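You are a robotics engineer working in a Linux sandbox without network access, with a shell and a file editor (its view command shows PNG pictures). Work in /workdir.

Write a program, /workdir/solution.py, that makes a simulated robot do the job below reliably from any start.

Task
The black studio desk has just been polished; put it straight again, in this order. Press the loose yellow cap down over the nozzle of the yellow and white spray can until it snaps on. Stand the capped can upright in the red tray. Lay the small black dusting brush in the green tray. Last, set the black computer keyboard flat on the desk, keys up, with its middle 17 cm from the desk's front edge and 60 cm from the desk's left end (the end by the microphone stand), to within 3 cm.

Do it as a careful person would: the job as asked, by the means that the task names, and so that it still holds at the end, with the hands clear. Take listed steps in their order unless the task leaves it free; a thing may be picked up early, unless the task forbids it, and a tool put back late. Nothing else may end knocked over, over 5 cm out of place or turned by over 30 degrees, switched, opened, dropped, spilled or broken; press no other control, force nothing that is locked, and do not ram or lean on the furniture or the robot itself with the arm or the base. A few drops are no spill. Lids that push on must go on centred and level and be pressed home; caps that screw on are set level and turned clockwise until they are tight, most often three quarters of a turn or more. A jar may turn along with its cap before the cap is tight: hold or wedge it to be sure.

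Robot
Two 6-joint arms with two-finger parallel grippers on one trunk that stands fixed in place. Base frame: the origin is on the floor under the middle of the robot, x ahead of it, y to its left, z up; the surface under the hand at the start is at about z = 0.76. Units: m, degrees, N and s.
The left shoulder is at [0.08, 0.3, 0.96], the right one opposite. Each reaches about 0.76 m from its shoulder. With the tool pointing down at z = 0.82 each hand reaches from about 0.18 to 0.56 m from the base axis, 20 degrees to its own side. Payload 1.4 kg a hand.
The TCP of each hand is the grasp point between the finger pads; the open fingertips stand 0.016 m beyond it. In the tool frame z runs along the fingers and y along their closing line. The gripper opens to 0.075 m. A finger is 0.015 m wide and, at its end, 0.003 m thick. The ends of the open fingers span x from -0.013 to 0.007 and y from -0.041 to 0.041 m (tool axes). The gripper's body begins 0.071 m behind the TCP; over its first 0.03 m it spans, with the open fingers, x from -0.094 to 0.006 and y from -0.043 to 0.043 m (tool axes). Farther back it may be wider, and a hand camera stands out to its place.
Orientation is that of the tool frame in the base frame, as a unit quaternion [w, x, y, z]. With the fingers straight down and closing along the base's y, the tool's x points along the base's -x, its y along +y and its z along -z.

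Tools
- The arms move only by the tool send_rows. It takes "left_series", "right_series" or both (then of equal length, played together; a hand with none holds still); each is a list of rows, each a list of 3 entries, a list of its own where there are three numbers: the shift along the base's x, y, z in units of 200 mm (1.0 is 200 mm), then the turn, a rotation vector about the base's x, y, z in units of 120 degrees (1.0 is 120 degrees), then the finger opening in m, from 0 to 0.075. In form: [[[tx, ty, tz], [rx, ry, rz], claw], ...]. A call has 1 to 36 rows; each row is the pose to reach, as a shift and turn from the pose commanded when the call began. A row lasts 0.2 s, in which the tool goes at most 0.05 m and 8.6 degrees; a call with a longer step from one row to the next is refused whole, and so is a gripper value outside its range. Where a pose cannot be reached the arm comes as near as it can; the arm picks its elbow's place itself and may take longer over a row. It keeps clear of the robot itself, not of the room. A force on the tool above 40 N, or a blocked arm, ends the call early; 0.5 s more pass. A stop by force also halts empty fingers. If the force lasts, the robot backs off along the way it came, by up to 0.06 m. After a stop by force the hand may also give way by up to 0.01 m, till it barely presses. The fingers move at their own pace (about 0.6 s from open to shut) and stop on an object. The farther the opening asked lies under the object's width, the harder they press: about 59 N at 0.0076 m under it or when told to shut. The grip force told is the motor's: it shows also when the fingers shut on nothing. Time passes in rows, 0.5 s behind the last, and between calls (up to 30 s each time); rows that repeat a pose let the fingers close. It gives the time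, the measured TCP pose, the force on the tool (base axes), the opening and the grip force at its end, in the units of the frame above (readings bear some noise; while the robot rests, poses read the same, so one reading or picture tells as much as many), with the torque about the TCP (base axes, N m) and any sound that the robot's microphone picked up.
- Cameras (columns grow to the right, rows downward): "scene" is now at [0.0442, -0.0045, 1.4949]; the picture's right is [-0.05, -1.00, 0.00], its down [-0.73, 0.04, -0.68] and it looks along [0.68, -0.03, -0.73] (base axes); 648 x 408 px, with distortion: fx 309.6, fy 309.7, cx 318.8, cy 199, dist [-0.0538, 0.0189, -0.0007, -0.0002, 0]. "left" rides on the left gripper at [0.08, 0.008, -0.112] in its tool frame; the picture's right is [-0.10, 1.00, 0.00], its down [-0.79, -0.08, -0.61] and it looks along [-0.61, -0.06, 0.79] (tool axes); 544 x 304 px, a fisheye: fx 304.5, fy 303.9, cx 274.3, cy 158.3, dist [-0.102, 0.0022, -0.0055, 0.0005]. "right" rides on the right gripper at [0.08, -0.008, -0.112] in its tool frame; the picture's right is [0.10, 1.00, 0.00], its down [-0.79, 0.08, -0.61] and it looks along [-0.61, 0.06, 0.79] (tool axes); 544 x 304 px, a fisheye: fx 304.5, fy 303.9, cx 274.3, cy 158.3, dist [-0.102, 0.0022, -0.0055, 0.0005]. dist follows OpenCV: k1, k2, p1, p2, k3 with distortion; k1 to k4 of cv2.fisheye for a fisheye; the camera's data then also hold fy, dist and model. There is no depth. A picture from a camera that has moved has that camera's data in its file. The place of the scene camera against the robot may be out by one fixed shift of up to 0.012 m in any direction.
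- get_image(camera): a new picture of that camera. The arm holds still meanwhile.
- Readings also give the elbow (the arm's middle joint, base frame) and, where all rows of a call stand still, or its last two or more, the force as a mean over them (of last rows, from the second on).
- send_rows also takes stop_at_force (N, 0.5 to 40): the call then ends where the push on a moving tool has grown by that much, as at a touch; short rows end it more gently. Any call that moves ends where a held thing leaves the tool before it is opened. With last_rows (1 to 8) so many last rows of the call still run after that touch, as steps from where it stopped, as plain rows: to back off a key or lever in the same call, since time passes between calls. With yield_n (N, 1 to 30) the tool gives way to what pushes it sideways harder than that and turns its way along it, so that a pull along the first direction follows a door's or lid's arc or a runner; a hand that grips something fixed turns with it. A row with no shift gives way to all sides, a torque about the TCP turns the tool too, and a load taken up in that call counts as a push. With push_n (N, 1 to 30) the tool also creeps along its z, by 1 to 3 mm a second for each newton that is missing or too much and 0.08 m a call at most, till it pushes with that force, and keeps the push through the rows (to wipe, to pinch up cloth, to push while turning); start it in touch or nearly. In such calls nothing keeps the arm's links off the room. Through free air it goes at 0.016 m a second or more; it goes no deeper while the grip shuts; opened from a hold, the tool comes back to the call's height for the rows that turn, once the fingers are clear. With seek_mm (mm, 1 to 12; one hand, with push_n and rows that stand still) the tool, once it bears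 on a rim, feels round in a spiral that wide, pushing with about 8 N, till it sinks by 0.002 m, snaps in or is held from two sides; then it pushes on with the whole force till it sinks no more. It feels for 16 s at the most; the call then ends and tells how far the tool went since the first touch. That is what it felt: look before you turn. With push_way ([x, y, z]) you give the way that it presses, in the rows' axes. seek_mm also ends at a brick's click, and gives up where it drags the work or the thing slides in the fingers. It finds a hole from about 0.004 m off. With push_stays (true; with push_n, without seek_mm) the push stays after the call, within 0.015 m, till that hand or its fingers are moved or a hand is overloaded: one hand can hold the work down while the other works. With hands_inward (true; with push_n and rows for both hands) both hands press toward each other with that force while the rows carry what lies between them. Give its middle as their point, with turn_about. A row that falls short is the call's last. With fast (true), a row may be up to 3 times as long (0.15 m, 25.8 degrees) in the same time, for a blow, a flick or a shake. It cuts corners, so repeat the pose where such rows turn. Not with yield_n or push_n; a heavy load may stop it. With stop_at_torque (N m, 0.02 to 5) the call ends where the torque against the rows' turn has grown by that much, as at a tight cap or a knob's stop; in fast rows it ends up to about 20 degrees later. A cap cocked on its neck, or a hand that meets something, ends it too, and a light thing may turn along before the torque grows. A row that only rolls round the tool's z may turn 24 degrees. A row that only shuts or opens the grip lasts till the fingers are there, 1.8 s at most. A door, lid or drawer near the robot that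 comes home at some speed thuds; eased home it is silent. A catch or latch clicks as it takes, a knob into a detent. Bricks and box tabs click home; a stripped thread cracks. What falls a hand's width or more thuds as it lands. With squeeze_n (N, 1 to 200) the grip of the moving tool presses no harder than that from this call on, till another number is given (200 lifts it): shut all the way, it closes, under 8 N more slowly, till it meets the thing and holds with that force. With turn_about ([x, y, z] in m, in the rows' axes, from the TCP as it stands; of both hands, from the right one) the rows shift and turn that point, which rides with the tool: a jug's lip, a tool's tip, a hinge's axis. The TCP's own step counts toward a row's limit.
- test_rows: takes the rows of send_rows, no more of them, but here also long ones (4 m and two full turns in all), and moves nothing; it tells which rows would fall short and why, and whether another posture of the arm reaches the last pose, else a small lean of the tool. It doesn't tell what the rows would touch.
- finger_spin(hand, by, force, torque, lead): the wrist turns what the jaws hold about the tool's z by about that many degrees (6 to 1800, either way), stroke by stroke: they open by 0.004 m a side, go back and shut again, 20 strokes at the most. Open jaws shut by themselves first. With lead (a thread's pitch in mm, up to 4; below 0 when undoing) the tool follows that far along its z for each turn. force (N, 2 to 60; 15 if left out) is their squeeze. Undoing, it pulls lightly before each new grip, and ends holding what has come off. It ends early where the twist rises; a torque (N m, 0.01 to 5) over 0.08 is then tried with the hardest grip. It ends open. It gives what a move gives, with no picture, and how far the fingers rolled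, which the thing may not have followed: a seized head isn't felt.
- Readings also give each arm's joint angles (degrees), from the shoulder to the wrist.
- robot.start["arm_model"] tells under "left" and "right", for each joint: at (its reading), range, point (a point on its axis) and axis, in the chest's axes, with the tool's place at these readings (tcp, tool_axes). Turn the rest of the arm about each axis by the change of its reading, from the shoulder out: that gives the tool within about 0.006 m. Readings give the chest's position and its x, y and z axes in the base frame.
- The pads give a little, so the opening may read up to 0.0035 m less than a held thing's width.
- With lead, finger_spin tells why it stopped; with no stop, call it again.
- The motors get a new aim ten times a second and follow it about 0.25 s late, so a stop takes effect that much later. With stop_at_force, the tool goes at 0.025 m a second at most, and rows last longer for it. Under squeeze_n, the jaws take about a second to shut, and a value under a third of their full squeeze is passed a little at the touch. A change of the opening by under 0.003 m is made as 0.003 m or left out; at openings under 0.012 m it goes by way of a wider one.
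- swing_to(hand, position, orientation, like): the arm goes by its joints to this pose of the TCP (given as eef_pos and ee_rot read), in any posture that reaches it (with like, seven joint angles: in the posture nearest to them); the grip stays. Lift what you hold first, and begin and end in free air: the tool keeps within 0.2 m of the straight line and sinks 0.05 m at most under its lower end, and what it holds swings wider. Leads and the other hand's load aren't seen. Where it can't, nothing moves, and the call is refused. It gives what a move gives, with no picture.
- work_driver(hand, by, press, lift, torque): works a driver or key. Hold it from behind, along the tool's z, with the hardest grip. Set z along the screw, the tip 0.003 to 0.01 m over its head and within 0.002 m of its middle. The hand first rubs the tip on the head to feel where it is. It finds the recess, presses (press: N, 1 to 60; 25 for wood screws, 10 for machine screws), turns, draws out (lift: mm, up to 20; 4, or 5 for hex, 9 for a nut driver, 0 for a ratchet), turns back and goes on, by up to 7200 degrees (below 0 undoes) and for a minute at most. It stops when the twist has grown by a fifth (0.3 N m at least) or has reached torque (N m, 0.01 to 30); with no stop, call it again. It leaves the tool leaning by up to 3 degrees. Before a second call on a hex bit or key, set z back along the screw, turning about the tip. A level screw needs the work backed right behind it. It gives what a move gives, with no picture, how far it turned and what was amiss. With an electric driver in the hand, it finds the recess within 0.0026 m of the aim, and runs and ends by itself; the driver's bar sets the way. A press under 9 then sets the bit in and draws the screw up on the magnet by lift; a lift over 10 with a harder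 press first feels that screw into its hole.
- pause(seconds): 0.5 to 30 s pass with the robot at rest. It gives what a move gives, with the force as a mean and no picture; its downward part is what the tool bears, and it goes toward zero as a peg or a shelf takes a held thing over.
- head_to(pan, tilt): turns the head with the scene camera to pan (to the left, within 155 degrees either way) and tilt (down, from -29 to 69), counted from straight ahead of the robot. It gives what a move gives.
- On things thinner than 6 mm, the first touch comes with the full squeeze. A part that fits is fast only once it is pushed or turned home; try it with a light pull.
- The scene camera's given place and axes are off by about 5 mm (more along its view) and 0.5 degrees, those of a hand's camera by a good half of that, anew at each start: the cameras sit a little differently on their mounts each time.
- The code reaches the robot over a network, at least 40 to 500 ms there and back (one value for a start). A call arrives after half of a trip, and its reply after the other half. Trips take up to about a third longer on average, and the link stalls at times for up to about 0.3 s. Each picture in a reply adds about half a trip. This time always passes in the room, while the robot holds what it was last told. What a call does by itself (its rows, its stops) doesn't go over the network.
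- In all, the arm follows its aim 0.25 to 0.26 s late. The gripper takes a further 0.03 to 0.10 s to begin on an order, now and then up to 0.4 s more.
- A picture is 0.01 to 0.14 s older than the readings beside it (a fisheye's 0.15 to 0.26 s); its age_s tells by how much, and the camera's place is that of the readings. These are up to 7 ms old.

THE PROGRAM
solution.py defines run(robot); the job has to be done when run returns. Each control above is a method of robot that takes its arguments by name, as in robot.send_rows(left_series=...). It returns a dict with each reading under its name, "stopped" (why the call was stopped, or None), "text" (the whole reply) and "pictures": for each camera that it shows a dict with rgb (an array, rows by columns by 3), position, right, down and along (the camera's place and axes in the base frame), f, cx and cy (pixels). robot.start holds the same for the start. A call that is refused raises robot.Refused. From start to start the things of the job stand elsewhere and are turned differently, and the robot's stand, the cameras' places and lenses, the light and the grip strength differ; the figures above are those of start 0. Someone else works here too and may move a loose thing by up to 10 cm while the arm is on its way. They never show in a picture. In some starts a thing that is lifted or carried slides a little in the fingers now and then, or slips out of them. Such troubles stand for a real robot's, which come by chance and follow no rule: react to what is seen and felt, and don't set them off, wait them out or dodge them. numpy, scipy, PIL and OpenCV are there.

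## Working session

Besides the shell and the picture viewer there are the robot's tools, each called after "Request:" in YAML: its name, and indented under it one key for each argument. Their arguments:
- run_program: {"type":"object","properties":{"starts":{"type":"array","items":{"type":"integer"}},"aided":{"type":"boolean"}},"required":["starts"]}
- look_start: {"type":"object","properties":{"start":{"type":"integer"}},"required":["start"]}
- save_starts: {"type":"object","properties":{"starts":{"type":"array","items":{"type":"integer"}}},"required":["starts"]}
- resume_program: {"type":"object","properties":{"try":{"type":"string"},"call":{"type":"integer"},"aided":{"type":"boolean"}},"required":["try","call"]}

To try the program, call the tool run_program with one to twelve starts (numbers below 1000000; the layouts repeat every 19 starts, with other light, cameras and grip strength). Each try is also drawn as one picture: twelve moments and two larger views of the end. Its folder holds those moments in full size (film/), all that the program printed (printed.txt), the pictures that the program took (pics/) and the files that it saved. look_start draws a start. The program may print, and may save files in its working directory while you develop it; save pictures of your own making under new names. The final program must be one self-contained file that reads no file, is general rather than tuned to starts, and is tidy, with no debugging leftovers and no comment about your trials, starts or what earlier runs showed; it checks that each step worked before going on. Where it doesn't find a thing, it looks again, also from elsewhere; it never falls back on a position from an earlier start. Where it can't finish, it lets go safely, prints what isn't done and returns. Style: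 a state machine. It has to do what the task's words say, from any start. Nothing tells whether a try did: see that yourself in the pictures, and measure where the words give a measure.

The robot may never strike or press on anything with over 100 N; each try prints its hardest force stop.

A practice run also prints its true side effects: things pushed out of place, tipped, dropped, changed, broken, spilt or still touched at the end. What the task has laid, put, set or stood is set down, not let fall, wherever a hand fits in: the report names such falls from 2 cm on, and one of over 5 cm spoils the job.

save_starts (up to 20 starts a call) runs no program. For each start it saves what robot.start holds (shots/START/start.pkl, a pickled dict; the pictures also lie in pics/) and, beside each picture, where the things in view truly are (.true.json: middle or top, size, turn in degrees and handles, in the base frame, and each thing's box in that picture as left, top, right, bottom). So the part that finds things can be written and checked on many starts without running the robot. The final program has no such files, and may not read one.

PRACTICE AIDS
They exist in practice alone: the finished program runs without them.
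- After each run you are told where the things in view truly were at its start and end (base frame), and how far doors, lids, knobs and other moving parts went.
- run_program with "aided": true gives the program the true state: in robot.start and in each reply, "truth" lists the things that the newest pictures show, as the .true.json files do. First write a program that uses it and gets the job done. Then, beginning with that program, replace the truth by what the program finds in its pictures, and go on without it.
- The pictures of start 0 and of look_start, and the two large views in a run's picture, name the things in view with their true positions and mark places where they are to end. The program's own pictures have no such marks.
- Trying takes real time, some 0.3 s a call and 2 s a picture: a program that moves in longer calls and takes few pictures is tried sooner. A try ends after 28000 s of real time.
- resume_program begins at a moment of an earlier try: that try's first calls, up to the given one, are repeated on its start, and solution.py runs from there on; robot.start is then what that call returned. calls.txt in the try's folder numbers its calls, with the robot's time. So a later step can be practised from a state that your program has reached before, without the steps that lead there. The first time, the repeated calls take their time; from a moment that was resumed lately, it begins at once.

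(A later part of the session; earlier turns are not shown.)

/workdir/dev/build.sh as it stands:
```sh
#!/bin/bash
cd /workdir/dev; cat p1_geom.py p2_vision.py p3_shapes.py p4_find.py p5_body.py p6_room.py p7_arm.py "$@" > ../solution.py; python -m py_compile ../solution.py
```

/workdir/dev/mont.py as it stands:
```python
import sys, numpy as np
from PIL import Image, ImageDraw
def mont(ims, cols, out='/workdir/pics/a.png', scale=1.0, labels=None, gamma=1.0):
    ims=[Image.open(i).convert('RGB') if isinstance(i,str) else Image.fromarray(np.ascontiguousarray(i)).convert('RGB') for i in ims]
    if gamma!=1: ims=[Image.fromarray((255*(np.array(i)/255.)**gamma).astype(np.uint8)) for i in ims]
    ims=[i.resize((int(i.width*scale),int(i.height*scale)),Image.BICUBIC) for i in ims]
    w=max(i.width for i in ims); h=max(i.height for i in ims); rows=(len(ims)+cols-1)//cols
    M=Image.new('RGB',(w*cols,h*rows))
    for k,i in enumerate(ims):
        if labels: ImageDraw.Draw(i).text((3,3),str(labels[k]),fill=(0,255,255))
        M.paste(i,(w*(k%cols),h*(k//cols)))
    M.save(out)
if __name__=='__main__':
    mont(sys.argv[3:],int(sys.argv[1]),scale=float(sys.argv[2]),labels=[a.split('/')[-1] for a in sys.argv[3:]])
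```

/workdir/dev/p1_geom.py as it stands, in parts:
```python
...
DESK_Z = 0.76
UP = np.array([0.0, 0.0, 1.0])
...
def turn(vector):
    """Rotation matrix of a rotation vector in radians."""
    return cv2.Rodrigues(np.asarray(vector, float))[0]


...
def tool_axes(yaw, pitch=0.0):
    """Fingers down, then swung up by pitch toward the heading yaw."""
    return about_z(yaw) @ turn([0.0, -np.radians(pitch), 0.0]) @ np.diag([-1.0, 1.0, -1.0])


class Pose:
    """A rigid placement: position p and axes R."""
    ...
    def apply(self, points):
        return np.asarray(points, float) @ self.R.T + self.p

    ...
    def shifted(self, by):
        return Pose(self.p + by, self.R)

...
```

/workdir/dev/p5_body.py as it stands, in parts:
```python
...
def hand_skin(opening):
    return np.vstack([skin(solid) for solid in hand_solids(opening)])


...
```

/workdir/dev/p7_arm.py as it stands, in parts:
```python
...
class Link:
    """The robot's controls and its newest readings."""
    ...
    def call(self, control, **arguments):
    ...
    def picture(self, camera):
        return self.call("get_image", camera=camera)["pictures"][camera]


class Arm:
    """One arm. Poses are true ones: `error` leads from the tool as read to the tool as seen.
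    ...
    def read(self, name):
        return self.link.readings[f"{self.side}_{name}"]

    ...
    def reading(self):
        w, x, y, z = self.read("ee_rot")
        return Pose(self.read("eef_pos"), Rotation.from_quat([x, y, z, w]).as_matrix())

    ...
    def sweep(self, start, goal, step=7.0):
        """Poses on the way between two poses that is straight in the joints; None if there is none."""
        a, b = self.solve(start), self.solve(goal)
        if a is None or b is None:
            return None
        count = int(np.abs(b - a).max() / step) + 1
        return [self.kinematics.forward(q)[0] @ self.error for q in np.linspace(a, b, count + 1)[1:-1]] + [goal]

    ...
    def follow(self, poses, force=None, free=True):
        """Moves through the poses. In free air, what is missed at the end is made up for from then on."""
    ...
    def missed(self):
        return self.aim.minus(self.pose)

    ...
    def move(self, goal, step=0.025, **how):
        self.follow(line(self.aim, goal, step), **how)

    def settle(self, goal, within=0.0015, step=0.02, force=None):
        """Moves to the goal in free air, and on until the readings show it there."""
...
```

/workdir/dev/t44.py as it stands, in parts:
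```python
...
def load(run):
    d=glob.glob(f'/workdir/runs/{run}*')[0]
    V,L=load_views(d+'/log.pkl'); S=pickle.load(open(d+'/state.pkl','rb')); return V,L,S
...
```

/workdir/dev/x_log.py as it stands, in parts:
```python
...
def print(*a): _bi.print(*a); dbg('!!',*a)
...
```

```bash
cd /workdir/dev; cat x_log.py x_dbg.py; cat show.sh sm.sh; ./show.sh 25 'shift_keyboard|stopped|Trouble|push|feel|held up' 220 | head -70
```

```text
import pickle as _pk, builtins as _bi, traceback as _tb
np.set_printoptions(precision=4, suppress=True, linewidth=200)
_out=open('log.txt','w')
def dbg(*a): _bi.print(*a,file=_out,flush=True)
def print(*a): _bi.print(*a); dbg('!!',*a)
def pr(d): return np.r_[d[:3]*1000,np.degrees(d[3:])].round(1)
LOG=[]
_call=Link.call
def _logged(self,control,**kw):
    if not LOG: LOG.append(('start',self.robot.start))
    r=_call(self,control,**kw); LOG.append((control,r))
    if 'heard' in r['text'] or r.get('stopped'): dbg('   **',len(LOG)-1,r.get('stopped') or '',[l for l in r['text'].split('\n') if 'heard' in l])
    return r
Link.call=_logged
_follow=Arm.follow
MOVES=[]
def _f(self,poses,force=None,free=True):
    q0=self.joints
    try: return _follow(self,poses,force,free)
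    finally:
        MOVES.append(dict(i=len(LOG)-1,side=self.side,free=free,n=len(poses),q0=q0,q=self.joints,lag=self.in_joints(self.command.minus(self.reading)),short=self.in_joints(self.missed),way=self.way,friction=self.friction,force=self.force,width=self.width))
        r=LOG[-1][1]
        extra=[l for l in r['text'].split('\n') if not l.startswith(('left_','right_','chest','head','time_s','stop')) and 'joints allow' not in l and 'heard' not in l]
        dbg(' ',len(LOG)-1,self.side[0],(self.pose.p*1000).round().astype(int),'miss',pr(self.missed),*(['F',self.force.round(1)] if self.force.any() else []),*(['ft',self.read('ft_force'),'lag',pr(np.r_[np.linalg.norm(self.command.minus(self.reading)[:3]),0,0,np.linalg.norm(self.command.minus(self.reading)[3:])])[[0,3]]] if np.linalg.norm(self.force)>3.5 else []),'w%.1f'%(self.width*1000),*extra)
Arm.follow=_f
def save(): _pk.dump(LOG,open('log.pkl','wb')); _pk.dump(MOVES,open('moves.pkl','wb'))
_look=Job.look
STATE=[]
def _dump(self,views,tag):
    STATE.append((len(LOG)-1,tag,[(v.pose.p,v.pose.R) for v in views],{n:(type(t.shape).__name__,t.pose.p,t.pose.R) for n,t in self.room.things.items()}))
def _lk(self):
    views=_look(self); room=self.room; out=''
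    for n in room.small:
        t=room[n]
        if max(t.in_sight(v) for v in views)<0.1 and n!=self.held: continue
        out+=f" {n[:3]}{'' if room.shows(n,views) else '!' if room.lacks(n,views) else '?'} {(t.pose.p*1000).round().astype(int)} {t.support(views[0]):.1f}/{t.support(views[1]):.1f}"+(f" tilt {t.pose.tilt:.1f}" if n==self.held else '')
    dbg('   L',len(LOG)-1,'err',pr(self.right.error.minus(Pose())),out,'inhand '+str((self.hold.pose.p*1000).round(1)) if self.held else '')
    _dump(self,views,'look'); return views
Job.look=_lk
def _wrap(name):
    f=getattr(Job,name)
    def g(self):
        dbg('==',name,len(LOG),'t',self.link.readings['time_s']); r=f(self)
        if name=='survey':
            dbg('   S',{n:(*(t.pose.p[:2]*1000).round().astype(int).tolist(),round(t.pose.yaw)) for n,t in self.room.things.items()},'off',self.keyboard_off()[:2] if 'keyboard' in self.room else None,'spare %.4f %.4f'%(self.spare_in('red tray','can'),self.spare_in('green tray','brush')))
        return r
    setattr(Job,name,g)
for _n in 'survey fetch_can take_cap bring_cap seat_cap press_cap take_can lift_can stand_can take_brush lay_brush shift_keyboard back_off put_down finish give_up'.split(): _wrap(_n)
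def run(robot):
    try: Job(robot).run()
    except Exception:
        dbg(_tb.format_exc()); raise
    finally:
        save(); _pk.dump(STATE,open('state.pkl','wb'))
#!/bin/bash
# show.sh START [grep pattern] : newest run of that start
d=$(ls -d /workdir/runs/*_start$1 | tail -1); echo $d
sed 's/  */ /g; s/\[ /[/g; s/ \]/]/g; s/\. / /g; s/\.\]/]/g' $d/log.txt | grep -v '^\.\.\.\.' | grep -E "${2:-.}" | cut -c1-${3:-260}
#!/bin/bash
# sm.sh STARTS... : short summary
for s in "$@"; do d=$(ls -d /workdir/runs/*_start$s | tail -1); python - $d <<'P'
import sys,re
t=open(sys.argv[1]+'/log.txt').read().split('\n'); out=[]
for i,l in enumerate(t):
    if l.startswith('=='): out.append(l.split()[1].replace('survey','.').replace('shift_keyboard','kb'))
    elif l.startswith('!!'): out.append('<'+l[3:].split(': ',1)[-1]+'>')
    elif '**' in l:
        m=re.search(r'F \[.*?(-[\d.]+) *\] ft \[.*, (.*?)\]',t[i+1]) if i+1<len(t) else None
        out.append('**'+re.sub(r'\s+',' ',l.replace('**','').strip())[:70]+(f' F{m.group(1)} ft{m.group(2)}' if m else ''))
print(sys.argv[1][14:],' '.join(out))
P
done
/workdir/runs/023_start25
== shift_keyboard 173 t 197.4
== shift_keyboard 213 t 252.2
 ** 239 stopped in row 2 (left hand): the arm was blocked (hand on something outside); the commanded pose is now the measured one []
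!! shift_keyboard: the left arm stopped: stopped in row 2 (left hand): the arm was blocked (hand on something outside); the commanded pose is now the measured one
== shift_keyboard 247 t 312.7
 ** 264 stopped in row 2 (left hand): the force on the tool passed its limit at 47 N (the readings are from after the stop); the commanded pose is now the measured one []
!! shift_keyboard: the left arm stopped: stopped in row 2 (left hand): the force on the tool passed its limit at 47 N (the readings are from after the stop); the commanded pose is now the measured one
== shift_keyboard 272 t 357.6
 ** 290 stopped in row 2 (left hand): the force on the tool passed its limit at 44 N (the readings are from after the stop); the commanded pose is now the measured one []
!! shift_keyboard: the left arm stopped: stopped in row 2 (left hand): the force on the tool passed its limit at 44 N (the readings are from after the stop); the commanded pose is now the measured one
== shift_keyboard 298 t 405.0
 ** 315 stopped in row 2 (left hand): the force on the tool passed its limit at 46 N (the readings are from after the stop); the commanded pose is now the measured one []
!! shift_keyboard: the left arm stopped: stopped in row 2 (left hand): the force on the tool passed its limit at 46 N (the readings are from after the stop); the commanded pose is now the measured one
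== shift_keyboard 323 t 450.0
 ** 347 stopped in row 2 (left hand): the force on the tool passed its limit at 48 N (the readings are from after the stop); the commanded pose is now the measured one []
!! shift_keyboard: the left arm stopped: stopped in row 2 (left hand): the force on the tool passed its limit at 48 N (the readings are from after the stop); the commanded pose is now the measured one
== shift_keyboard 354 t 493.9
 ** 372 stopped in row 2 (left hand): the force on the tool passed its limit at 45 N (the readings are from after the stop); the commanded pose is now the measured one []
!! shift_keyboard: the left arm stopped: stopped in row 2 (left hand): the force on the tool passed its limit at 45 N (the readings are from after the stop); the commanded pose is now the measured one
== shift_keyboard 380 t 541.3
 ** 412 stopped in row 2 (left hand): the force on the tool passed its limit at 43 N (the readings are from after the stop); the commanded pose is now the measured one []
!! shift_keyboard: the left arm stopped: stopped in row 2 (left hand): the force on the tool passed its limit at 43 N (the readings are from after the stop); the commanded pose is now the measured one
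== shift_keyboard 419 t 595.3
!! shift_keyboard: the left hand is held up
== shift_keyboard 433 t 619.3
!! shift_keyboard: the left hand is held up
== shift_keyboard 447 t 643.9
!! shift_keyboard: the left hand is held up
== shift_keyboard 463 t 681.5
!! shift_keyboard: the left hand is held up
```

```bash
cd /workdir/dev; ./show.sh 25 '.' 200 | awk '/== shift_keyboard 173/{f=1} f' | head -90
```

```text
== shift_keyboard 173 t 197.4
 175 l [308 626 844] miss [4.4 1.2 -2.4 -0.6 0.1 -0] w0.6
 176 l [313 630 826] miss [-0.2 -2.2 0.5 -0.3 0.2 -0] w0.6
 179 l [313 629 790] miss [-0.8 -2 -0.8 0.2 -0.1 0.1] w0.6
 180 l [312 628 778] miss [0.3 -0.4 -9.8 0.1 -0 0.1] F [-0 -0 -3] w0.6
 181 l [310 622 781] miss [2.5 4.9 8.2 1.3 -0.8 0] w0.6
 182 l [313 628 783] miss [-0.4 -0.9 -1.6 -0.2 0.2 -0.3] w0.6
 183 l [312 627 782] miss [0 0.1 -0.7 -0.2 -0.1 -0] w0.6
 184 l [312 619 779] miss [0.9 0.8 2 0.4 0.1 -0.1] w0.6
 185 l [314 614 783] miss [-1.2 -2 -2.2 0 0.2 0] w0.6
 186 l [312 607 782] miss [-0.3 0.5 -0.4 0.1 -0 0.1] F [-0 -0.2 -0] w0.6
 187 l [312 602 782] miss [0.1 -2.5 -0.8 -0.2 0.2 -0] F [-0 -0.2 -0] w0.6
 188 l [312 602 782] miss [-0.1 -6.2 -0.9 -1.2 0.5 -0.2] F [-0 -0.5 -0] w0.6
 189 l [312 600 781] miss [-0.4 -5.7 0.7 -1.2 0.5 -0.2] F [-0 -1.5 -0.1] w0.6
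 190 l [313 600 781] miss [-0.9 -6.8 0.2 -1.5 0.5 -0.2] F [-0 -2 -0.2] w0.6
 191 l [313 600 781] miss [-0.9 -6.9 0.5 -1.5 0.4 -0.2] F [-0 -3 -0.2] w0.6
 192 l [313 600 781] miss [-1 -6.6 0.6 -1.5 0.4 -0.2] F [-0.1 -4 -0.3] ft [-1.3, 6.7, 2.4] lag [36.4 8.1] w0.6
 193 l [313 599 781] miss [-1.3 -6.7 0.6 -1.4 0.1 -0.4] F [-0.1 -5 -0.4] ft [-2.8, 4.0, 1.6] lag [42.9 9.4] w0.6
 194 l [314 598 781] miss [-1.8 -6.1 -0.2 -1.5 0.2 0.1] F [-0.1 -6 -0.5] ft [-0.3, 7.9, -1.3] lag [45.2 9.4] w0.6
 195 l [314 595 782] miss [-1.8 -3.4 -0.7 -1.3 0.1 -0] F [-0.1 -7 -0.6] ft [1.2, 10.3, -1.0] lag [48.8 10.8] w0.6
 196 l [314 590 783] miss [-2.4 -2.3 -1.8 -0.6 0.1 -0.1] F [-0.1 -7.4 -0.6] ft [1.4, 11.2, -0.3] lag [50.1 10.9] w0.6
 197 l [314 584 783] miss [-2.7 -5.6 -1.8 -1 0.7 0.3] F [-0.1 -7.6 -0.6] ft [0.5, 10.3, 0.2] lag [53.8 11.5] w0.6
 198 l [314 577 783] miss [-2.7 -5.1 -1.7 -1.4 0.9 -0.1] F [-0.1 -8.3 -0.7] ft [1.6, 10.8, 1.2] lag [57.2 12.7] w0.6
 199 l [313 567 783] miss [-1.9 -2.4 -2.2 -0.9 0.3 -0] F [-0.1 -8.8 -0.7] ft [-0.2, 8.0, -1.5] lag [58.9 13.4] w0.6
 200 l [313 561 783] miss [-2.1 -5.4 -1.9 -0.9 0.4 -0.2] F [-0.1 -9.1 -0.7] ft [0.8, 11.1, 2.2] lag [62.3 13.7] w0.6
 201 l [314 553 782] miss [-2.5 -3.7 -1 -0.4 0.8 0] F [-0.2 -9.7 -0.8] ft [1.8, 11.2, 2.0] lag [64.5 14] w0.6
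 202 l [312 542 782] miss [-0.7 -1 -0.4 -0.4 0.1 0.1] F [-0.2 -10.1 -0.8] ft [1.7, 10.1, 1.9] lag [63.7 14] w0.6
 203 l [311 530 781] miss [-0.2 -0.1 0.2 -0.2 0.3 -0] F [-0.2 -10.2 -0.8] ft [1.3, 11.3, 1.8] lag [63.4 14.2] w0.6
 204 l [310 517 780] miss [1 0.8 1.1 0.1 -0.4 0.1] F [-0.2 -10.2 -0.8] ft [0.3, 10.3, 2.1] lag [61.5 13.6] w0.6
 205 l [309 503 780] miss [1.6 2 0.8 0.7 -0.2 -0] F [-0.2 -10.1 -0.8] ft [0.7, 8.9, -2.4] lag [59.2 12.8] w0.6
 206 l [306 481 781] miss [4.1 9.8 0.3 1.9 -1.2 0.4] F [-0.2 -9.9 -0.8] ft [2.1, 9.7, 0.3] lag [48.5 10.5] w0.6
 207 l [315 502 837] miss [-4.4 -2.7 -2.2 -0.6 0.3 0.4] w0.6
== survey 208 t 245.4
 209 l [61 558 1005] miss [-0.9 2.6 -5.1 -0.6 0.7 -0.2] w0.6
 S {'desk': (251, 854, 0), 'keyboard': (316, 259, 1), 'can': (487, -182, 153), 'red tray': (481, -182, -88), 'green tray': (433, -299, -1), 'brush': (435, -302, 0)} off [0.1048 -0.0045] spare 0.0028 0
== shift_keyboard 213 t 252.2
 215 l [220 258 837] miss [1.3 -1.7 2.9 -0.2 -0.5 -0.4] w0.6
 216 l [218 258 823] miss [3.2 -1.3 2.6 -0.4 -0.9 0.4] w0.6
 217 l [222 255 826] miss [-1.2 1.4 -0.8 0.1 0.3 -0.4] w0.6
 220 l [221 257 780] miss [0.4 -1 0.5 -0.1 -0.1 0.2] w0.6
 221 l [230 254 781] miss [-1.6 2 -0.6 -0 -0.1 0.2] w0.6
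 222 l [238 255 781] miss [-1.3 1.3 -0.4 0.2 0.2 0.1] w0.6
 223 l [239 256 781] miss [5.9 0.5 -0.6 0.1 -0.9 -0.3] w0.4
 224 l [239 257 780] miss [6.5 -0.4 -0.1 0.3 -1.7 -0.3] F [0.6 0 -0.1] w0.4
 225 l [240 257 780] miss [6.5 -0.1 -0.1 0.4 -1.7 -0.3] F [1.5 0 -0.4] w0.2
 226 l [240 257 780] miss [6.9 0.2 -0.1 0.4 -1.7 -0.3] F [2.5 0.1 -0.6] w0.2
 227 l [240 256 780] miss [6.7 0.4 -0.1 0.4 -1.6 -0.3] F [3.5 0.1 -0.9] ft [-7.6, 0.7, 4.4] lag [36.2 8.5] w0.2
 228 l [240 256 780] miss [7 0.6 -0.1 0 -1.6 -0.2] F [4.4 0.1 -1.1] ft [-5.6, -2.3, 4.3] lag [43.9 10.1] w0.0
 229 l [241 256 780] miss [6.6 0.7 -0.2 -0 -1.5 -0.2] F [5.4 0.1 -1.4] ft [-7.8, -3.8, 1.5] lag [54.2 12.5] w0.0
 230 l [241 256 780] miss [6.4 0.5 -0 0.2 -1.4 -0.2] F [6.4 0.2 -1.6] ft [-7.6, -4.5, 1.4] lag [61.5 14.1] w0.0
 231 l [242 256 780] miss [6.1 0.6 -0.2 0.2 -1.1 -0.1] F [7.4 0.2 -1.8] ft [-9.5, -4.0, 3.7] lag [68.6 15.4] w0.0
 232 l [244 257 780] miss [5.5 -0.2 0.1 0.1 -0.9 -0.2] F [8.3 0.2 -2.1] ft [-13.8, -4.0, 8.1] lag [72.1 15.7] w0.0
 233 l [248 259 780] miss [2.3 -1.6 -0.2 -0.4 -0.9 -0.4] F [8.8 0.2 -2.2] ft [-11.3, -3.2, 6.0] lag [72.9 16.3] w0.0
 234 l [250 259 780] miss [10.2 -2.2 -0.3 -0.4 -2 -0.3] F [9 0.2 -2.3] ft [-13.9, -4.3, 5.5] lag [81.3 17.8] w0.0
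 235 l [258 261 780] miss [-0.4 -3.5 -0.3 -0.8 0.5 -0.1] F [10 0.3 -2.5] ft [-6.5, -3.4, 0.5] lag [77.7 17.3] w0.0
 236 l [262 261 781] miss [7.2 -3.9 -0.8 -1.2 -1.2 0.1] F [9.9 0.3 -2.5] ft [-14.6, -3.0, 7.5] lag [85.6 18] w0.0
 237 l [267 262 781] miss [7.1 -4 -0.9 -0.7 -1.5 -0.5] F [10.6 0.3 -2.6] ft [-13.2, -1.4, 7.0] lag [92.3 19.6] w0.0
 238 l [268 261 781] miss [11.5 -3.4 -1.1 -0.9 -2.4 -0.5] F [11.2 0.3 -2.8] ft [-16.6, -2.7, 9.4] lag [101.8 21.7] w0.0
 ** 239 stopped in row 2 (left hand): the arm was blocked (hand on something outside); the commanded pose is now the measured one []
 239 l [263 262 782] miss [0 0 0 0 0 0] w0.6
 240 l [262 256 834] miss [-12.1 0.8 0.1 0.2 3.4 0.8] w0.6
!! shift_keyboard: the left arm stopped: stopped in row 2 (left hand): the arm was blocked (hand on something outside); the commanded pose is now the measured one
== back_off 241 t 300.0
== survey 241 t 300.0
 243 l [75 549 1002] miss [-15.1 11.3 -2.2 2.3 -1.7 0.6] w0.6
 S {'desk': (253, 855, 0), 'keyboard': (348, 261, 1), 'can': (486, -181, 154), 'red tray': (481, -182, -89), 'green tray': (433, -300, -3), 'brush': (435, -302, 0)} off [0.0732 -0.0066] spare 0.0029 0
== shift_keyboard 247 t 312.7
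 250 l [259 257 840] miss [-11.2 1.4 0.6 1.2 1.5 1.3] w0.6
 251 l [249 259 824] miss [-0.9 -0.7 1.3 -0.3 -0.3 0.4] w0.6
 254 l [251 257 780] miss [-2.3 1.8 0.5 -0.1 0 0.1] w0.6
 255 l [248 259 780] miss [0.3 -0.4 0.4 0.1 0.1 0.4] w0.6
 256 l [258 255 782] miss [-3.1 3.4 -1.7 0.4 1 0.1] w0.6
 257 l [268 259 782] miss [-3 0.4 -1.5 -0.1 0.8 -0.2] w0.6
 258 l [273 259 782] miss [2.6 0.2 -1.6 0 -0.5 -0] w0.6
 259 l [273 259 782] miss [6.6 0.4 -1.7 -0.2 -1.1 -0.1] F [0.3 0 -0] w0.2
 260 l [274 259 782] miss [6 0.5 -1.7 0.1 -1.6 0] F [1.3 0 -0.1] w0.2
 261 l [274 259 782] miss [6.7 0.5 -1.5 0 -1.7 -0] F [2.3 0 -0.2] w0.2
 262 l [274 259 781] miss [7.6 0 -0.7 -0.2 -1.8 0.1] F [3.3 0.1 -0.3] w0.2
 263 l [273 259 780] miss [7.7 -0 0.3 -0.2 -2.1 0.1] F [4.3 0.1 -0.3] ft [-18.5, -6.4, 32.7] lag [27.3 6.6] w0.2
 ** 264 stopped in row 2 (left hand): the force on the tool passed its limit at 47 N (the readings are from after the stop); the commanded pose is now the measured one []
 264 l [267 261 781] miss [0 0 0 0 0 0] w0.6
 265 l [251 258 836] miss [4.3 0.7 -1.7 0.8 -0.4 -0.1] w0.6
!! shift_keyboard: the left arm stopped: stopped in row 2 (left hand): the force on the tool passed its limit at 47 N (the readings are from after the stop); the commanded pose is now the measured one
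== back_off 266 t 344.7
== survey 266 t 344.7
 268 l [67 553 1004] miss [-7 6.6 -4.2 0.6 -1.4 -0.2] w0.6
 S {'desk': (253, 855, 0), 'keyboard': (348, 261, 1), 'can': (487, -182, 154), 'red tray': (482, -181, -89), 'green tray': (433, -300, -2), 'brush': (436, -302, 0)} off [0.0732 -0.0065] spare 0.0027 0
== shift_keyboard 272 t 357.6
 275 l [254 259 838] miss [-5.3 0 3.9 1 -0.4 -0.1] w0.6
 276 l [249 259 827] miss [-1 -0.7 -0.2 0.1 -0.3 0.6] w0.6
```

```bash
cd /workdir/dev; cat t53.py; python - <<'P'
import pickle, numpy as np
from scipy.spatial.transform import Rotation as R
L=pickle.load(open('/workdir/runs/023_start25/log.pkl','rb'))
for i in list(range(215,240))+list(range(250,265))+list(range(276,291))+list(range(395,413))+list(range(422,432)):
    c,r=L[i]
    if c!='send_rows': continue
    w,x,y,z=r['left_ee_rot']; M=R.from_quat([x,y,z,w]).as_matrix()
    print(i,np.round(np.array(r['left_eef_pos'])*1000,1),r['left_ft_force'],M[:,2].round(2),M[:,1].round(1))
P
```

```text
from lib import *
import re
for d in sorted(sum((glob.glob(f'../runs/{r}*/log.txt') for r in sys.argv[1:]),[])):
    t=open(d).read().split('== shift_keyboard')[1:]; out=''
    for s in t[:4]:
        s=s.split('== ')[0]; R=[]
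        for l in s.split('\n'):
            m=re.match(r'\s+\d+ l \[(.*?)\] miss \[(.*?)\](?: F \[(.*?)\])?(?: ft \[(.*?)\] lag \[(.*?)\])?',l)
            if m and m.group(4):
                f=lambda k:np.array([float(x) for x in m.group(k).replace(',',' ').split()])
                R.append(np.r_[f(1),f(2)[2],np.linalg.norm(f(3)),np.hypot(*f(4)[:2]),f(4)[2],f(5)])
        if R:
            R=np.array(R); out+='\n    at %s n%d ff max %.1f med %.1f read %.0f fz med %.0f max %.0f  missz %.1f..%.1f lag %.0f/%.0f'%(R[0,:3].astype(int),len(R),R[:,4].max(),np.median(R[len(R)//2:,4]),np.median(R[len(R)//2:,5]),np.median(R[:,6]),R[:,6].max(),R[:,3].min(),R[:,3].max(),R[:,7].max(),R[:,8].max())
    print(d[8:-8],out)
215 [220.  258.  841.1] [1.6, 0.0, -0.2] [-0.08  0.   -1.  ] [ 1.   0.  -0.1]
216 [218.1 257.6 826.4] [1.2, 0.6, 1.8] [-0.09  0.01 -1.  ] [ 1.   0.  -0.1]
217 [222.4 254.9 829.8] [-0.3, 1.4, -0.7] [-0.06 -0.   -1.  ] [ 1.   0.  -0.1]
220 [220.8 257.3 783.5] [-1.4, -0.7, 1.7] [-0.07  0.   -1.  ] [ 1.   0.  -0.1]
221 [229.8 254.5 784.6] [-3.0, -0.5, 0.8] [-0.07 -0.   -1.  ] [ 1.   0.  -0.1]
222 [238.  255.4 784.4] [-2.4, -0.4, 0.9] [-0.07 -0.01 -1.  ] [ 1.   0.  -0.1]
223 [239.1 256.4 784.6] [-3.5, -0.8, 1.6] [-0.08 -0.   -1.  ] [ 1.   0.  -0.1]
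224 [239.6 257.4 784.1] [-3.7, -1.8, 3.2] [-0.1  -0.01 -1.  ] [ 1.   0.  -0.1]
225 [240.1 257.1 784.1] [-2.0, -3.6, -2.3] [-0.1  -0.01 -1.  ] [ 1.   0.  -0.1]
226 [240.2 256.8 784.1] [-5.3, -1.0, 3.3] [-0.1  -0.01 -1.  ] [ 1.   0.  -0.1]
227 [240.5 256.6 784.1] [-7.6, 0.7, 4.4] [-0.1  -0.01 -1.  ] [ 1.   0.  -0.1]
228 [240.5 256.4 784.1] [-5.6, -2.3, 4.3] [-0.1 -0.  -1. ] [ 1.   0.  -0.1]
229 [240.9 256.3 784.2] [-7.8, -3.8, 1.5] [-0.1 -0.  -1. ] [ 1.   0.  -0.1]
230 [241.5 256.5 784. ] [-7.6, -4.5, 1.4] [-0.09 -0.01 -1.  ] [ 1.   0.  -0.1]
231 [242.4 256.4 784.2] [-9.5, -4.0, 3.7] [-0.09 -0.01 -1.  ] [ 1.   0.  -0.1]
232 [243.9 257.2 783.9] [-13.8, -4.0, 8.1] [-0.08 -0.   -1.  ] [ 1.   0.  -0.1]
233 [248.6 258.7 784.2] [-11.3, -3.2, 6.0] [-0.08  0.   -1.  ] [ 1.   0.  -0.1]
234 [250.5 259.5 784.3] [-13.9, -4.3, 5.5] [-0.1   0.   -0.99] [ 1.   0.  -0.1]
235 [257.8 260.7 784.3] [-6.5, -3.4, 0.5] [-0.06  0.01 -1.  ] [ 1.   0.  -0.1]
236 [262.8 261.4 784.8] [-14.6, -3.0, 7.5] [-0.09  0.02 -1.  ] [ 1.   0.  -0.1]
237 [267.8 261.6 784.9] [-13.2, -1.4, 7.0] [-0.1   0.01 -1.  ] [ 1.   0.  -0.1]
238 [268.5 261.2 785.1] [-16.6, -2.7, 9.4] [-0.11  0.01 -0.99] [ 1.   0.  -0.1]
239 [263.5 261.9 785.6] [-0.7, 0.1, 0.9] [-0.13  0.01 -0.99] [ 1.   0.  -0.1]
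250 [258.4 257.4 843.3] [2.5, -1.4, -0.3] [ 0.28 -0.02 -0.96] [1.  0.  0.3]
251 [248.2 259.4 827.6] [1.1, 1.5, 1.2] [ 0.25  0.01 -0.97] [1.  0.  0.3]
254 [249.6 256.9 783.4] [0.4, -0.5, 2.5] [ 0.26  0.01 -0.97] [1.  0.  0.3]
255 [247.  259.1 783.5] [2.6, -1.4, -1.2] [ 0.26  0.   -0.97] [1.  0.  0.3]
256 [257.4 255.5 785.6] [-2.6, -0.7, 0.5] [ 0.28 -0.   -0.96] [1.  0.  0.3]
257 [267.3 258.7 785.4] [-2.4, -0.1, -0.6] [ 0.27  0.01 -0.96] [1.  0.  0.3]
258 [271.8 259.1 785.6] [-6.4, -1.2, 6.1] [ 0.25  0.01 -0.97] [1.  0.  0.2]
259 [272.2 259.  785.7] [-10.4, -2.3, 13.0] [ 0.24  0.01 -0.97] [1.  0.  0.2]
260 [273.2 258.9 785.7] [-13.2, -3.1, 17.7] [ 0.23  0.   -0.97] [1.  0.  0.2]
261 [273.5 258.9 785.5] [-13.8, -4.2, 24.9] [ 0.23  0.01 -0.97] [1.  0.  0.2]
262 [272.9 259.4 784.7] [-17.2, -7.0, 30.0] [ 0.23  0.01 -0.97] [1.  0.  0.2]
263 [272.2 259.4 783.7] [-18.5, -6.4, 32.7] [ 0.22  0.01 -0.97] [1.  0.  0.2]
264 [266.7 260.7 784.8] [-1.2, 0.0, 2.3] [ 0.2   0.01 -0.98] [1.  0.  0.2]
276 [248.4 258.8 831.1] [0.1, 1.2, 1.3] [ 0.25  0.17 -0.95] [ 1.  -0.   0.3]
279 [247.6 257.6 786.4] [-0.7, 0.3, 1.6] [ 0.26  0.17 -0.95] [ 1.  -0.   0.3]
280 [255.8 256.1 786.2] [-3.4, -0.3, 0.6] [ 0.26  0.17 -0.95] [ 1.  -0.   0.3]
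281 [262.7 258.7 785.4] [-1.9, 0.1, 1.8] [ 0.26  0.17 -0.95] [ 1.  -0.   0.3]
282 [270.1 259.2 786.7] [-2.5, 1.4, -0.4] [ 0.25  0.18 -0.95] [ 1.  -0.   0.3]
283 [273.2 258.7 787.4] [-5.6, -1.1, 5.4] [ 0.25  0.18 -0.95] [ 1.  -0.   0.2]
284 [273.7 258.6 787.2] [-7.9, -3.2, 8.0] [ 0.23  0.18 -0.96] [ 1.  -0.   0.2]
285 [273.7 259.1 787. ] [-8.9, -5.6, 13.6] [ 0.23  0.18 -0.96] [ 1.  -0.   0.2]
286 [273.9 258.9 786.9] [-10.8, -6.9, 16.8] [ 0.23  0.18 -0.96] [ 1.  -0.   0.2]
287 [274.1 258.9 786.7] [-13.4, -8.8, 22.0] [ 0.23  0.18 -0.96] [ 1.  -0.   0.2]
288 [274.3 258.6 786.6] [-15.8, -9.7, 25.4] [ 0.23  0.18 -0.96] [ 1.  -0.   0.2]
289 [274.7 258.3 786.5] [-18.8, -10.7, 28.6] [ 0.23  0.18 -0.96] [ 1.  -0.   0.2]
290 [270.6 258.8 787.7] [-1.6, 0.5, 2.1] [ 0.21  0.18 -0.96] [ 1.  -0.   0.2]
395 [270.5 294.7 784.9] [-7.0, 0.2, 7.7] [ 0.22  0.5  -0.84] [-1.   0.1 -0.2]
396 [270.8 293.4 784.9] [-6.4, 2.4, 6.1] [ 0.23  0.5  -0.84] [-1.   0.1 -0.2]
397 [271.1 294.2 784.7] [-6.1, -2.9, 10.8] [ 0.22  0.5  -0.84] [-1.   0.1 -0.2]
398 [271.1 294.2 784.5] [-6.1, -0.7, 11.9] [ 0.23  0.51 -0.83] [-1.   0.1 -0.2]
399 [271.5 294.4 784.4] [-8.7, -0.2, 12.6] [ 0.23  0.5  -0.83] [-1.   0.1 -0.2]
400 [271.6 294.4 784.4] [-11.6, -0.3, 13.6] [ 0.23  0.5  -0.83] [-1.   0.1 -0.2]
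401 [272.1 292.8 784.5] [-14.3, 3.2, 14.8] [ 0.23  0.5  -0.83] [-1.   0.1 -0.2]
402 [272.4 293.3 784.5] [-13.9, 0.9, 15.2] [ 0.23  0.5  -0.84] [-1.   0.1 -0.2]
403 [272.4 293.  784.4] [-16.3, 0.8, 16.0] [ 0.23  0.5  -0.84] [-1.   0.1 -0.2]
404 [272.8 293.  784.4] [-16.7, 0.0, 16.3] [ 0.23  0.5  -0.84] [-1.   0.1 -0.2]
405 [273.3 293.5 784.6] [-19.8, 1.4, 19.3] [ 0.23  0.5  -0.84] [-1.   0.1 -0.2]
406 [273.8 293.6 784.6] [-16.9, 0.1, 21.4] [ 0.23  0.5  -0.84] [-1.   0.1 -0.2]
407 [273.9 293.3 784.5] [-22.4, 2.2, 23.3] [ 0.23  0.5  -0.84] [-1.   0.1 -0.2]
408 [274.1 293.8 784.4] [-22.9, 1.5, 25.0] [ 0.23  0.5  -0.83] [-1.   0.1 -0.2]
409 [274.4 294.1 784.4] [-24.9, 2.6, 24.4] [ 0.23  0.5  -0.83] [-1.   0.1 -0.2]
410 [274.7 294.  784.4] [-24.1, 1.5, 26.6] [ 0.23  0.5  -0.83] [-1.   0.1 -0.2]
411 [275.  294.4 784.4] [-27.2, 0.9, 27.3] [ 0.23  0.5  -0.83] [-1.   0.1 -0.2]
412 [256.3 302.  784.2] [-0.2, 2.6, 1.3] [ 0.17  0.54 -0.83] [-1.   0.1 -0.1]
422 [254.5 334.9 830.8] [-0.5, -1.6, 1.5] [ 0.29  0.01 -0.96] [-1.  -0.1 -0.3]
423 [255.3 336.3 831.2] [-1.8, -2.4, -0.8] [ 0.28  0.   -0.96] [-1.  -0.1 -0.3]
424 [257.  337.  833.3] [1.8, -0.7, -1.0] [ 0.29  0.01 -0.96] [-1.  -0.1 -0.3]
425 [254.5 336.2 831.4] [-0.9, -0.8, 0.8] [ 0.29  0.01 -0.96] [-1.  -0.1 -0.3]
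426 [255.1 336.1 831.8] [-1.8, -0.9, -0.2] [ 0.28  0.01 -0.96] [-1.  -0.1 -0.3]
428 [  65.   543.5 1016.9] [0.8, 1.8, 1.7] [ 0.03 -0.03 -1.  ] [-1.  -0.1 -0. ]
```

```bash
cd /workdir; ls runs/023_start25 runs/023_start25/film | head -40; ls runs/023_start25/pics | tail -30; python - <<'P'
import json,glob
f=sorted(glob.glob('/workdir/shots/6/*.true.json')+glob.glob('/workdir/shots/6/pics/*.true.json'))
print(f)
print([t for t in json.load(open(f[-1])) if 'keyb' in str(t)] if isinstance(json.load(open(f[-1])),list) else json.load(open(f[-1])))
P
cat dev/e7.py | head -60
```

```text
runs/023_start25:
calls.txt
film
film.png
log.pkl
log.txt
moves.pkl
pics
printed.txt
solution.py
state.pkl

runs/023_start25/film:
00_0s.png
01_83s.png
02_135s.png
03_222s.png
04_308s.png
05_402s.png
06_448s.png
07_512s.png
08_585s.png
09_644s.png
10_682s.png
11_709s.png
380_scene.json
380_scene.png
387_scene.json
387_scene.png
404_scene.json
404_scene.png
406_scene.json
406_scene.png
412_scene.json
412_scene.png
444_scene.json
444_scene.png
446_scene.json
446_scene.png
458_scene.json
458_scene.png
460_scene.json
460_scene.png
472_scene.json
472_scene.png
474_scene.json
474_scene.png
489_scene.json
489_scene.png
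491_scene.json
491_scene.png
503_scene.json
503_scene.png
505_scene.json
505_scene.png
['/workdir/shots/6/pics/000_left.true.json', '/workdir/shots/6/pics/000_right.true.json', '/workdir/shots/6/pics/000_scene.true.json']
{'time_s': 0.0, 'things': [{'name': 'furniture polish can', 'centre': [0.503, -0.048, 0.857], 'size': [0.057, 0.057, 0.195], 'yaw': -139.0, 'tilt': 0, 'foot_top_z': [0.76, 0.955], 'box': [362, 140, 392, 191]}, {'name': 'reject tray', 'top': [0.48, -0.18, 0.763], 'size': [0.092, 0.072], 'yaw': -90.0}, {'name': 'dusting brush', 'centre': [0.316, -0.153, 0.777], 'size': [0.1, 0.028, 0.034], 'yaw': 160.0, 'tilt': 0, 'foot_top_z': [0.76, 0.794], 'box': [391, 225, 414, 260]}, {'name': 'tested tray', 'top': [0.43, -0.3, 0.763], 'size': [0.112, 0.072], 'yaw': 0.0}, {'name': 'computer keyboard', 'centre': [0.319, 0.378, 0.768], 'size': [0.442, 0.142, 0.016], 'yaw': -91.0, 'tilt': 0, 'foot_top_z': [0.76, 0.776], 'box': [178, 176, 298, 246]}, {'name': 'studio desk', 'centre': [0.66, -0.572, 0.384], 'size': [2.855, 0.82, 0.753], 'yaw': -90.0, 'tilt': 0, 'foot_top_z': [0.007, 0.76], 'box': [76, 105, 651, 321]}, {'name': 'print key', 'centre': [0.37, 0.293, 0.784], 'handles': [[0.37, 0.293, 0.789]], 'moves': 'slides', 'axis': [0.0, 0.0, -1.0], 'now': -0.0, 'shut_open': [0.0, 0.004], 'box': [249, 193, 257, 199]}, {'name': 'f twelve key', 'centre': [0.37, 0.317, 0.784], 'handles': [[0.37, 0.317, 0.789]], 'moves': 'slides', 'axis': [0.0, 0.0, -1.0], 'now': -0.0, 'shut_open': [0.0, 0.004], 'box': [242, 191, 249, 197]}, {'name': 'scroll key', 'centre': [0.37, 0.274, 0.784], 'handles': [[0.37, 0.274, 0.789]], 'moves': 'slides', 'axis': [0.0, 0.0, -1.0], 'now': -0.0, 'shut_open': [0.0, 0.004], 'box': [255, 194, 262, 200]}, {'name': 'f eleven key', 'centre': [0.37, 0.335, 0.784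], 'handles': [[0.37, 0.335, 0.789]], 'moves': 'slides', 'axis': [0.0, 0.0, -1.0], 'now': -0.0, 'shut_open': [0.0, 0.004], 'box': [236, 190, 243, 196]}, {'name': 'pause key', 'centre': [0.369, 0.256, 0.784], 'handles': [[0.369, 0.256, 0.789]], 'moves': 'slides', 'axis': [0.0, 0.0, -1.0], 'now': -0.0, 'shut_open': [0.0, 0.004], 'box': [261, 195, 269, 202]}, {'name': 'insert key', 'centre': [0.345, 0.293, 0.784], 'handles': [[0.345, 0.293, 0.789]], 'moves': 'slides', 'axis': [0.0, 0.0, -1.0], 'now': -0.0, 'shut_open': [0.0, 0.004], 'box': [247, 200, 253, 207]}, {'name': 'home key', 'centre': [0.345, 0.275, 0.784], 'handles': [[0.345, 0.275, 0.789]], 'moves': 'slides', 'axis': [0.0, 0.0, -1.0], 'now': -0.0, 'shut_open': [0.0, 0.004], 'box': [252, 201, 259, 207]}, {'name': 'backspace key', 'centre': [0.346, 0.326, 0.784], 'handles': [[0.346, 0.326, 0.789]], 'moves': 'slides', 'axis': [0.0, 0.0, -1.0], 'now': -0.0, 'shut_open': [0.0, 0.004], 'box': [233, 197, 246, 205]}, {'name': 'f ten key', 'centre': [0.371, 0.354, 0.784], 'handles': [[0.371, 0.354, 0.789]], 'moves': 'slides', 'axis': [0.0, 0.0, -1.0], 'now': -0.0, 'shut_open': [0.0, 0.004], 'box': [230, 189, 237, 195]}, {'name': 'page up key', 'centre': [0.345, 0.256, 0.784], 'handles': [[0.345, 0.256, 0.789]], 'moves': 'slides', 'axis': [0.0, 0.0, -1.0], 'now': -0.0, 'shut_open': [0.0, 0.004], 'box': [258, 202, 265, 208]}]}
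import pickle,re
def run(robot):
    link=Link(robot); right,arm=Arm(link,'right'),Arm(link,'left'); rng=np.random.default_rng(0); out=[]
    arm.grip(0.0,3)
    while len(out)<260:
        y=rng.uniform(-0.02,0.55); facing=rng.choice(range(-150,151,30)); back=rng.choice((25,15,6,-4,-14)); lean=rng.choice(range(-40,41,10))
        axes=turn(np.radians(lean)*np.eye(3)[0])@turn(-np.radians(back)*np.eye(3)[1])@tool_axes(facing)
        z=rng.choice((0.78,0.78,0.84))
        poses=[Pose([x,y,z],axes) for x in np.arange(0.36,0.11,-0.01)]
        qs=[];q=None
        for p in poses:
            q=arm.solve(p,q)
            if q is None or arm.slack(p)<1: break
            qs.append(q)
        if len(qs)<8: continue
        sw=arm.sweep(arm.aim,poses[0],16)
        if sw is None or len(sw)>11: continue
        r=robot.test_rows(**arm.rows(sw+poses[1:len(qs)]))
        out.append((y,facing,back,lean,z,len(sw),np.array(qs),r['text']))
    pickle.dump((out,robot.start['arm_model']),open('e7.pkl','wb'))
```

```bash
cd /workdir; sed -n '295,320p' runs/023_start25/calls.txt | cut -c1-150; grep -n "" runs/023_start25/calls.txt | wc -l; cat dev/e6.py | head -30; cat dev/lib.py
```

```text
295 402.4 s get_image
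296 405.0 s head_to
297 405.1 s get_image
298 407.5 s send_rows
299 411.4 s test_rows
300 419.3 s send_rows
301 420.1 s send_rows
302 421.2 s send_rows
303 422.9 s head_to
304 423.0 s get_image
305 424.9 s send_rows
306 425.9 s send_rows
307 427.2 s send_rows
308 428.4 s send_rows
309 429.4 s send_rows
310 430.5 s send_rows
311 431.5 s send_rows
312 432.6 s send_rows
313 433.6 s send_rows
314 434.6 s send_rows
315 435.6 s send_rows
316 437.4 s send_rows
317 437.7 s test_rows
318 445.6 s send_rows
319 447.4 s send_rows
320 447.5 s get_image
476
def run(robot):
    try: body(robot)
    finally: save()
def body(robot):
    l=Link(robot)
    for side,sg in (('right',-1),('left',1)):
        R=Arm(l,side); K=R.kinematics; R.friction*=0
        for r,z,p in ((.3,.96,0),(.24,.86,0),(.42,.86,25),(.42,.98,30),(.53,.86,25),(.52,.99,35)):
            P=R.polar(sg*35,r,z,p); R.drift*=0; R.move(P,free=False); q=K.inverse(P,R.joints); e=[]
            late=K.inverse(R.reading,R.joints); l.call('pause',seconds=1); late=K.inverse(R.reading,R.joints)-late
            for s in (1,-1):
                d=s*np.array([2.5,-2.5,-2.5,-2.5,2.5,2.5]); R.send([K.forward(q-d)[0]]*3+[K.forward(q-d/2)[0],P,P])
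                e.append(K.inverse(P,R.joints)-K.inverse(R.reading,R.joints))
            dbg('Q',side[0],r,z,p,'f',((e[0]-e[1])/2*[1,-1,-1,-1,1,1]).round(2),'b',((e[0]+e[1])/2).round(2),'late',np.abs(late).max().round(2))
import pickle, json, glob, os, sys
for f in ('p1_geom.py','p2_vision.py','p3_shapes.py','p4_find.py','p5_body.py','p6_room.py'):
    f=os.path.join('/workdir/dev',f)
    if os.path.exists(f): exec(compile(open(f).read(),f,'exec'))
from mont import mont
np.set_printoptions(precision=4, suppress=True, linewidth=200)
def tool_of(r,h):
    w,x,y,z=r[h+'_ee_rot']; return Pose(r[h+'_eef_pos'],Rotation.from_quat([x,y,z,w]).as_matrix())
def load_views(path):
    L=pickle.load(open(path,'rb')); out={}; last=None
    for i,(t,r) in enumerate(L):
        if 'left_eef_pos' in r: last=r
        for c,p in (r.get('pictures') or {}).items():
            v=View(p,Pose() if c=='scene' else tool_of(L[0][1],c).inv()@lens_pose(L[0][1]['pictures'][c])); v.name=c; v.reading=last; v.tag=t; v.truth=r.get('truth')
            out[(i,c) if i==0 else i]=v
    return out,L
def draw(view,things,S=2,crop=None,gamma=.7,mask=False):
    im=cv2.resize((255*(view.rgb/255)**gamma).astype(np.uint8),None,fx=S,fy=S,interpolation=cv2.INTER_CUBIC)
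    if mask:
        cs,_=cv2.findContours(cv2.resize((view.free<.5).astype(np.uint8),None,fx=S,fy=S,interpolation=cv2.INTER_NEAREST),cv2.RETR_LIST,cv2.CHAIN_APPROX_NONE)
        cv2.drawContours(im,cs,-1,(255,0,255),1)
    for th in things:
        m=sight_mask(view,th,things)
        for e in th.shape.edges(th.pose.local(view.lens.p)):
            if not len(e.points): continue
            w,px,n,off,st,vis=match_edge(view,th.pose,e,m,2)
            for p,o,s,v in zip(px,off,st,vis):
                col=(90,90,255) if not v else (0,255,255) if s>0 and abs(o)<1.25 else (255,0,0)
                q=((p+.5)*S-.5)
                if np.abs(q).max()<1e4: cv2.circle(im,tuple(int(a) for a in (q*16).round()),14,col,-1,cv2.LINE_AA,4)
    if crop: im=im[int(crop[1]*S):int(crop[3]*S),int(crop[0]*S):int(crop[2]*S)]
    return im
def pr(d): return np.r_[d[:3]*1000,np.degrees(d[3:])].round(1)
def mask_hand(v):
    for s in finger_solids(v.reading[v.name+'_grip_width'])+[PALM]:
        v.paint_hull(v.free,v.pose.apply(s),0,5)
def tr(T,n):
    c=[t for t in T if t['name']==n and 'centre' in t]
    return c[0] if c else None
def true_things(T):
    out={}
    d=tr(T,'studio desk')
    if d:
        fx,ly=d['centre'][0]-.41,d['centre'][1]+1.4275
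        out['corner']=on_desk(fx,ly); out['red']=on_desk(fx+.23,ly-1.035,-90); out['green']=on_desk(fx+.18,ly-1.155,0)
    for k,n in dict(can='furniture polish can',brush='dusting brush',keyboard='computer keyboard',cap='lid').items():
        t=tr(T,n)
        if t: out[k]=on_desk(*t['centre'][:2],t.get('yaw',0))
    return out
def mask_robot(v,L):
    st=L[0][1]
    if v.name!='scene': return mask_hand(v)
    for s in ('left','right'):
        K=Kinematics(st['arm_model'][s],np.array(st['chest position']))
        for x in [tool_of(v.reading,s).apply(x) for x in hand_solids(v.reading[s+'_grip_width'])]+link_solids(K.forward(np.array(v.reading[s+'_joint angles'])[K.keep])[1]):
            v.paint_hull(v.free,x,0,3)
```

View /workdir/runs/023_start25/film/05_402s.png

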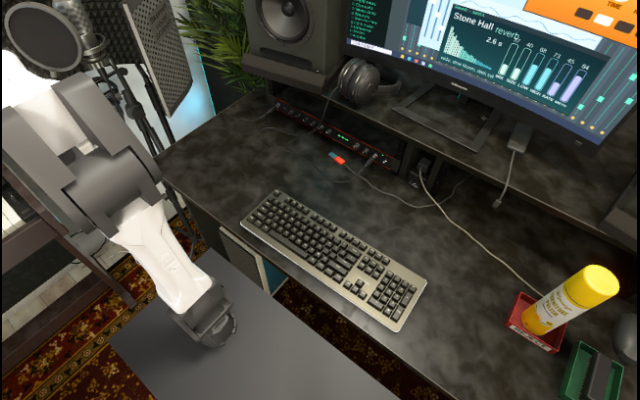

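```bash
cd /workdir/dev; python - <<'P'
import pickle, numpy as np
L=pickle.load(open('/workdir/runs/023_start25/log.pkl','rb')); s=L[0][1]
def plain(x):
    if isinstance(x,dict): return {k:plain(v) for k,v in x.items() if k!='rgb'}
    if isinstance(x,np.ndarray): return x.tolist()
    return x
head="START="+repr({k:plain(v) for k,v in s.items() if k!='text'})+"\n"
open('e8.py','w').write(head+'''
def run(robot):
    link=Link(robot); link.readings=START
    right,arm=Arm(link,'right'),Arm(link,'left')
    link.call('pause',seconds=0.5)
    for a in (right,arm): a.command=a.aim=a.reading
    arm.claw=0.0
    pts=hand_skin(0.0)
    def at(x,h,axes):
        rel=pts@axes.T; low=rel[:,2].min(); front=rel[rel[:,2]<low+0.004][:,0].max()
        return Pose([x-front,0.257,DESK_Z+h-low],axes)
    def rep(tag):
        rel=arm.reading.apply(pts); low=rel[:,2].min()
        print(tag,'tip x %.1f h %.1f'%(1000*rel[rel[:,2]<low+0.004][:,0].max(),1000*(low-DESK_Z)),'ft',arm.read('ft_force'),'miss',(arm.missed[:3]*1000).round(1))
    # the right camera from the side
    cam=Pose([0.27,0.0,0.86],tool_axes(90,62))
    right.follow(right.sweep(right.aim,cam.shifted(0.1*UP))); right.move(cam)
    for name,back,facing in (('fwd',15,90),('back',-4,90)):
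        axes=turn(-np.radians(back)*np.eye(3)[1])@tool_axes(facing)
        arm.follow(arm.sweep(arm.aim,at(0.262,0.09,axes)))
        arm.settle(at(0.262,0.03,axes)); arm.settle(at(0.262,0.012,axes))
        for h in np.arange(0.010,-0.008,-0.002):
            arm.move(at(0.262,h,axes),free=False); rep('%s down %.0f'%(name,h*1000))
            if arm.read('ft_force')[2]>14: break
        link.picture('right')
        arm.move(at(0.262,0.012,axes),free=False)
        for h in (0.012,0.009,0.006,0.003):
            try:
                arm.settle(at(0.262,h,axes),0.001); rep('%s start %.0f'%(name,h*1000))
                for x,f in ((0.274,0),(0.282,0),(0.284,2),(0.284,4)):
                    arm.move(at(x,h,axes),force=(f,0,0),free=False); rep('    push %.3f %d'%(x,f))
                link.picture('right')
            except Trouble as t: print(t)
            arm.move(at(0.262,h+0.002,axes),force=(0,0,0),free=False)
        arm.move(at(0.262,0.09,axes))
''')
P
./build.sh e8.py; sed -n '243,250p' /workdir/runs/023_start25/calls.txt
```

```text
243 310.0 s send_rows
244 310.1 s get_image
245 312.7 s head_to
246 312.8 s get_image
247 315.1 s send_rows
248 318.5 s test_rows
249 326.4 s send_rows
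250 327.2 s send_rows
```

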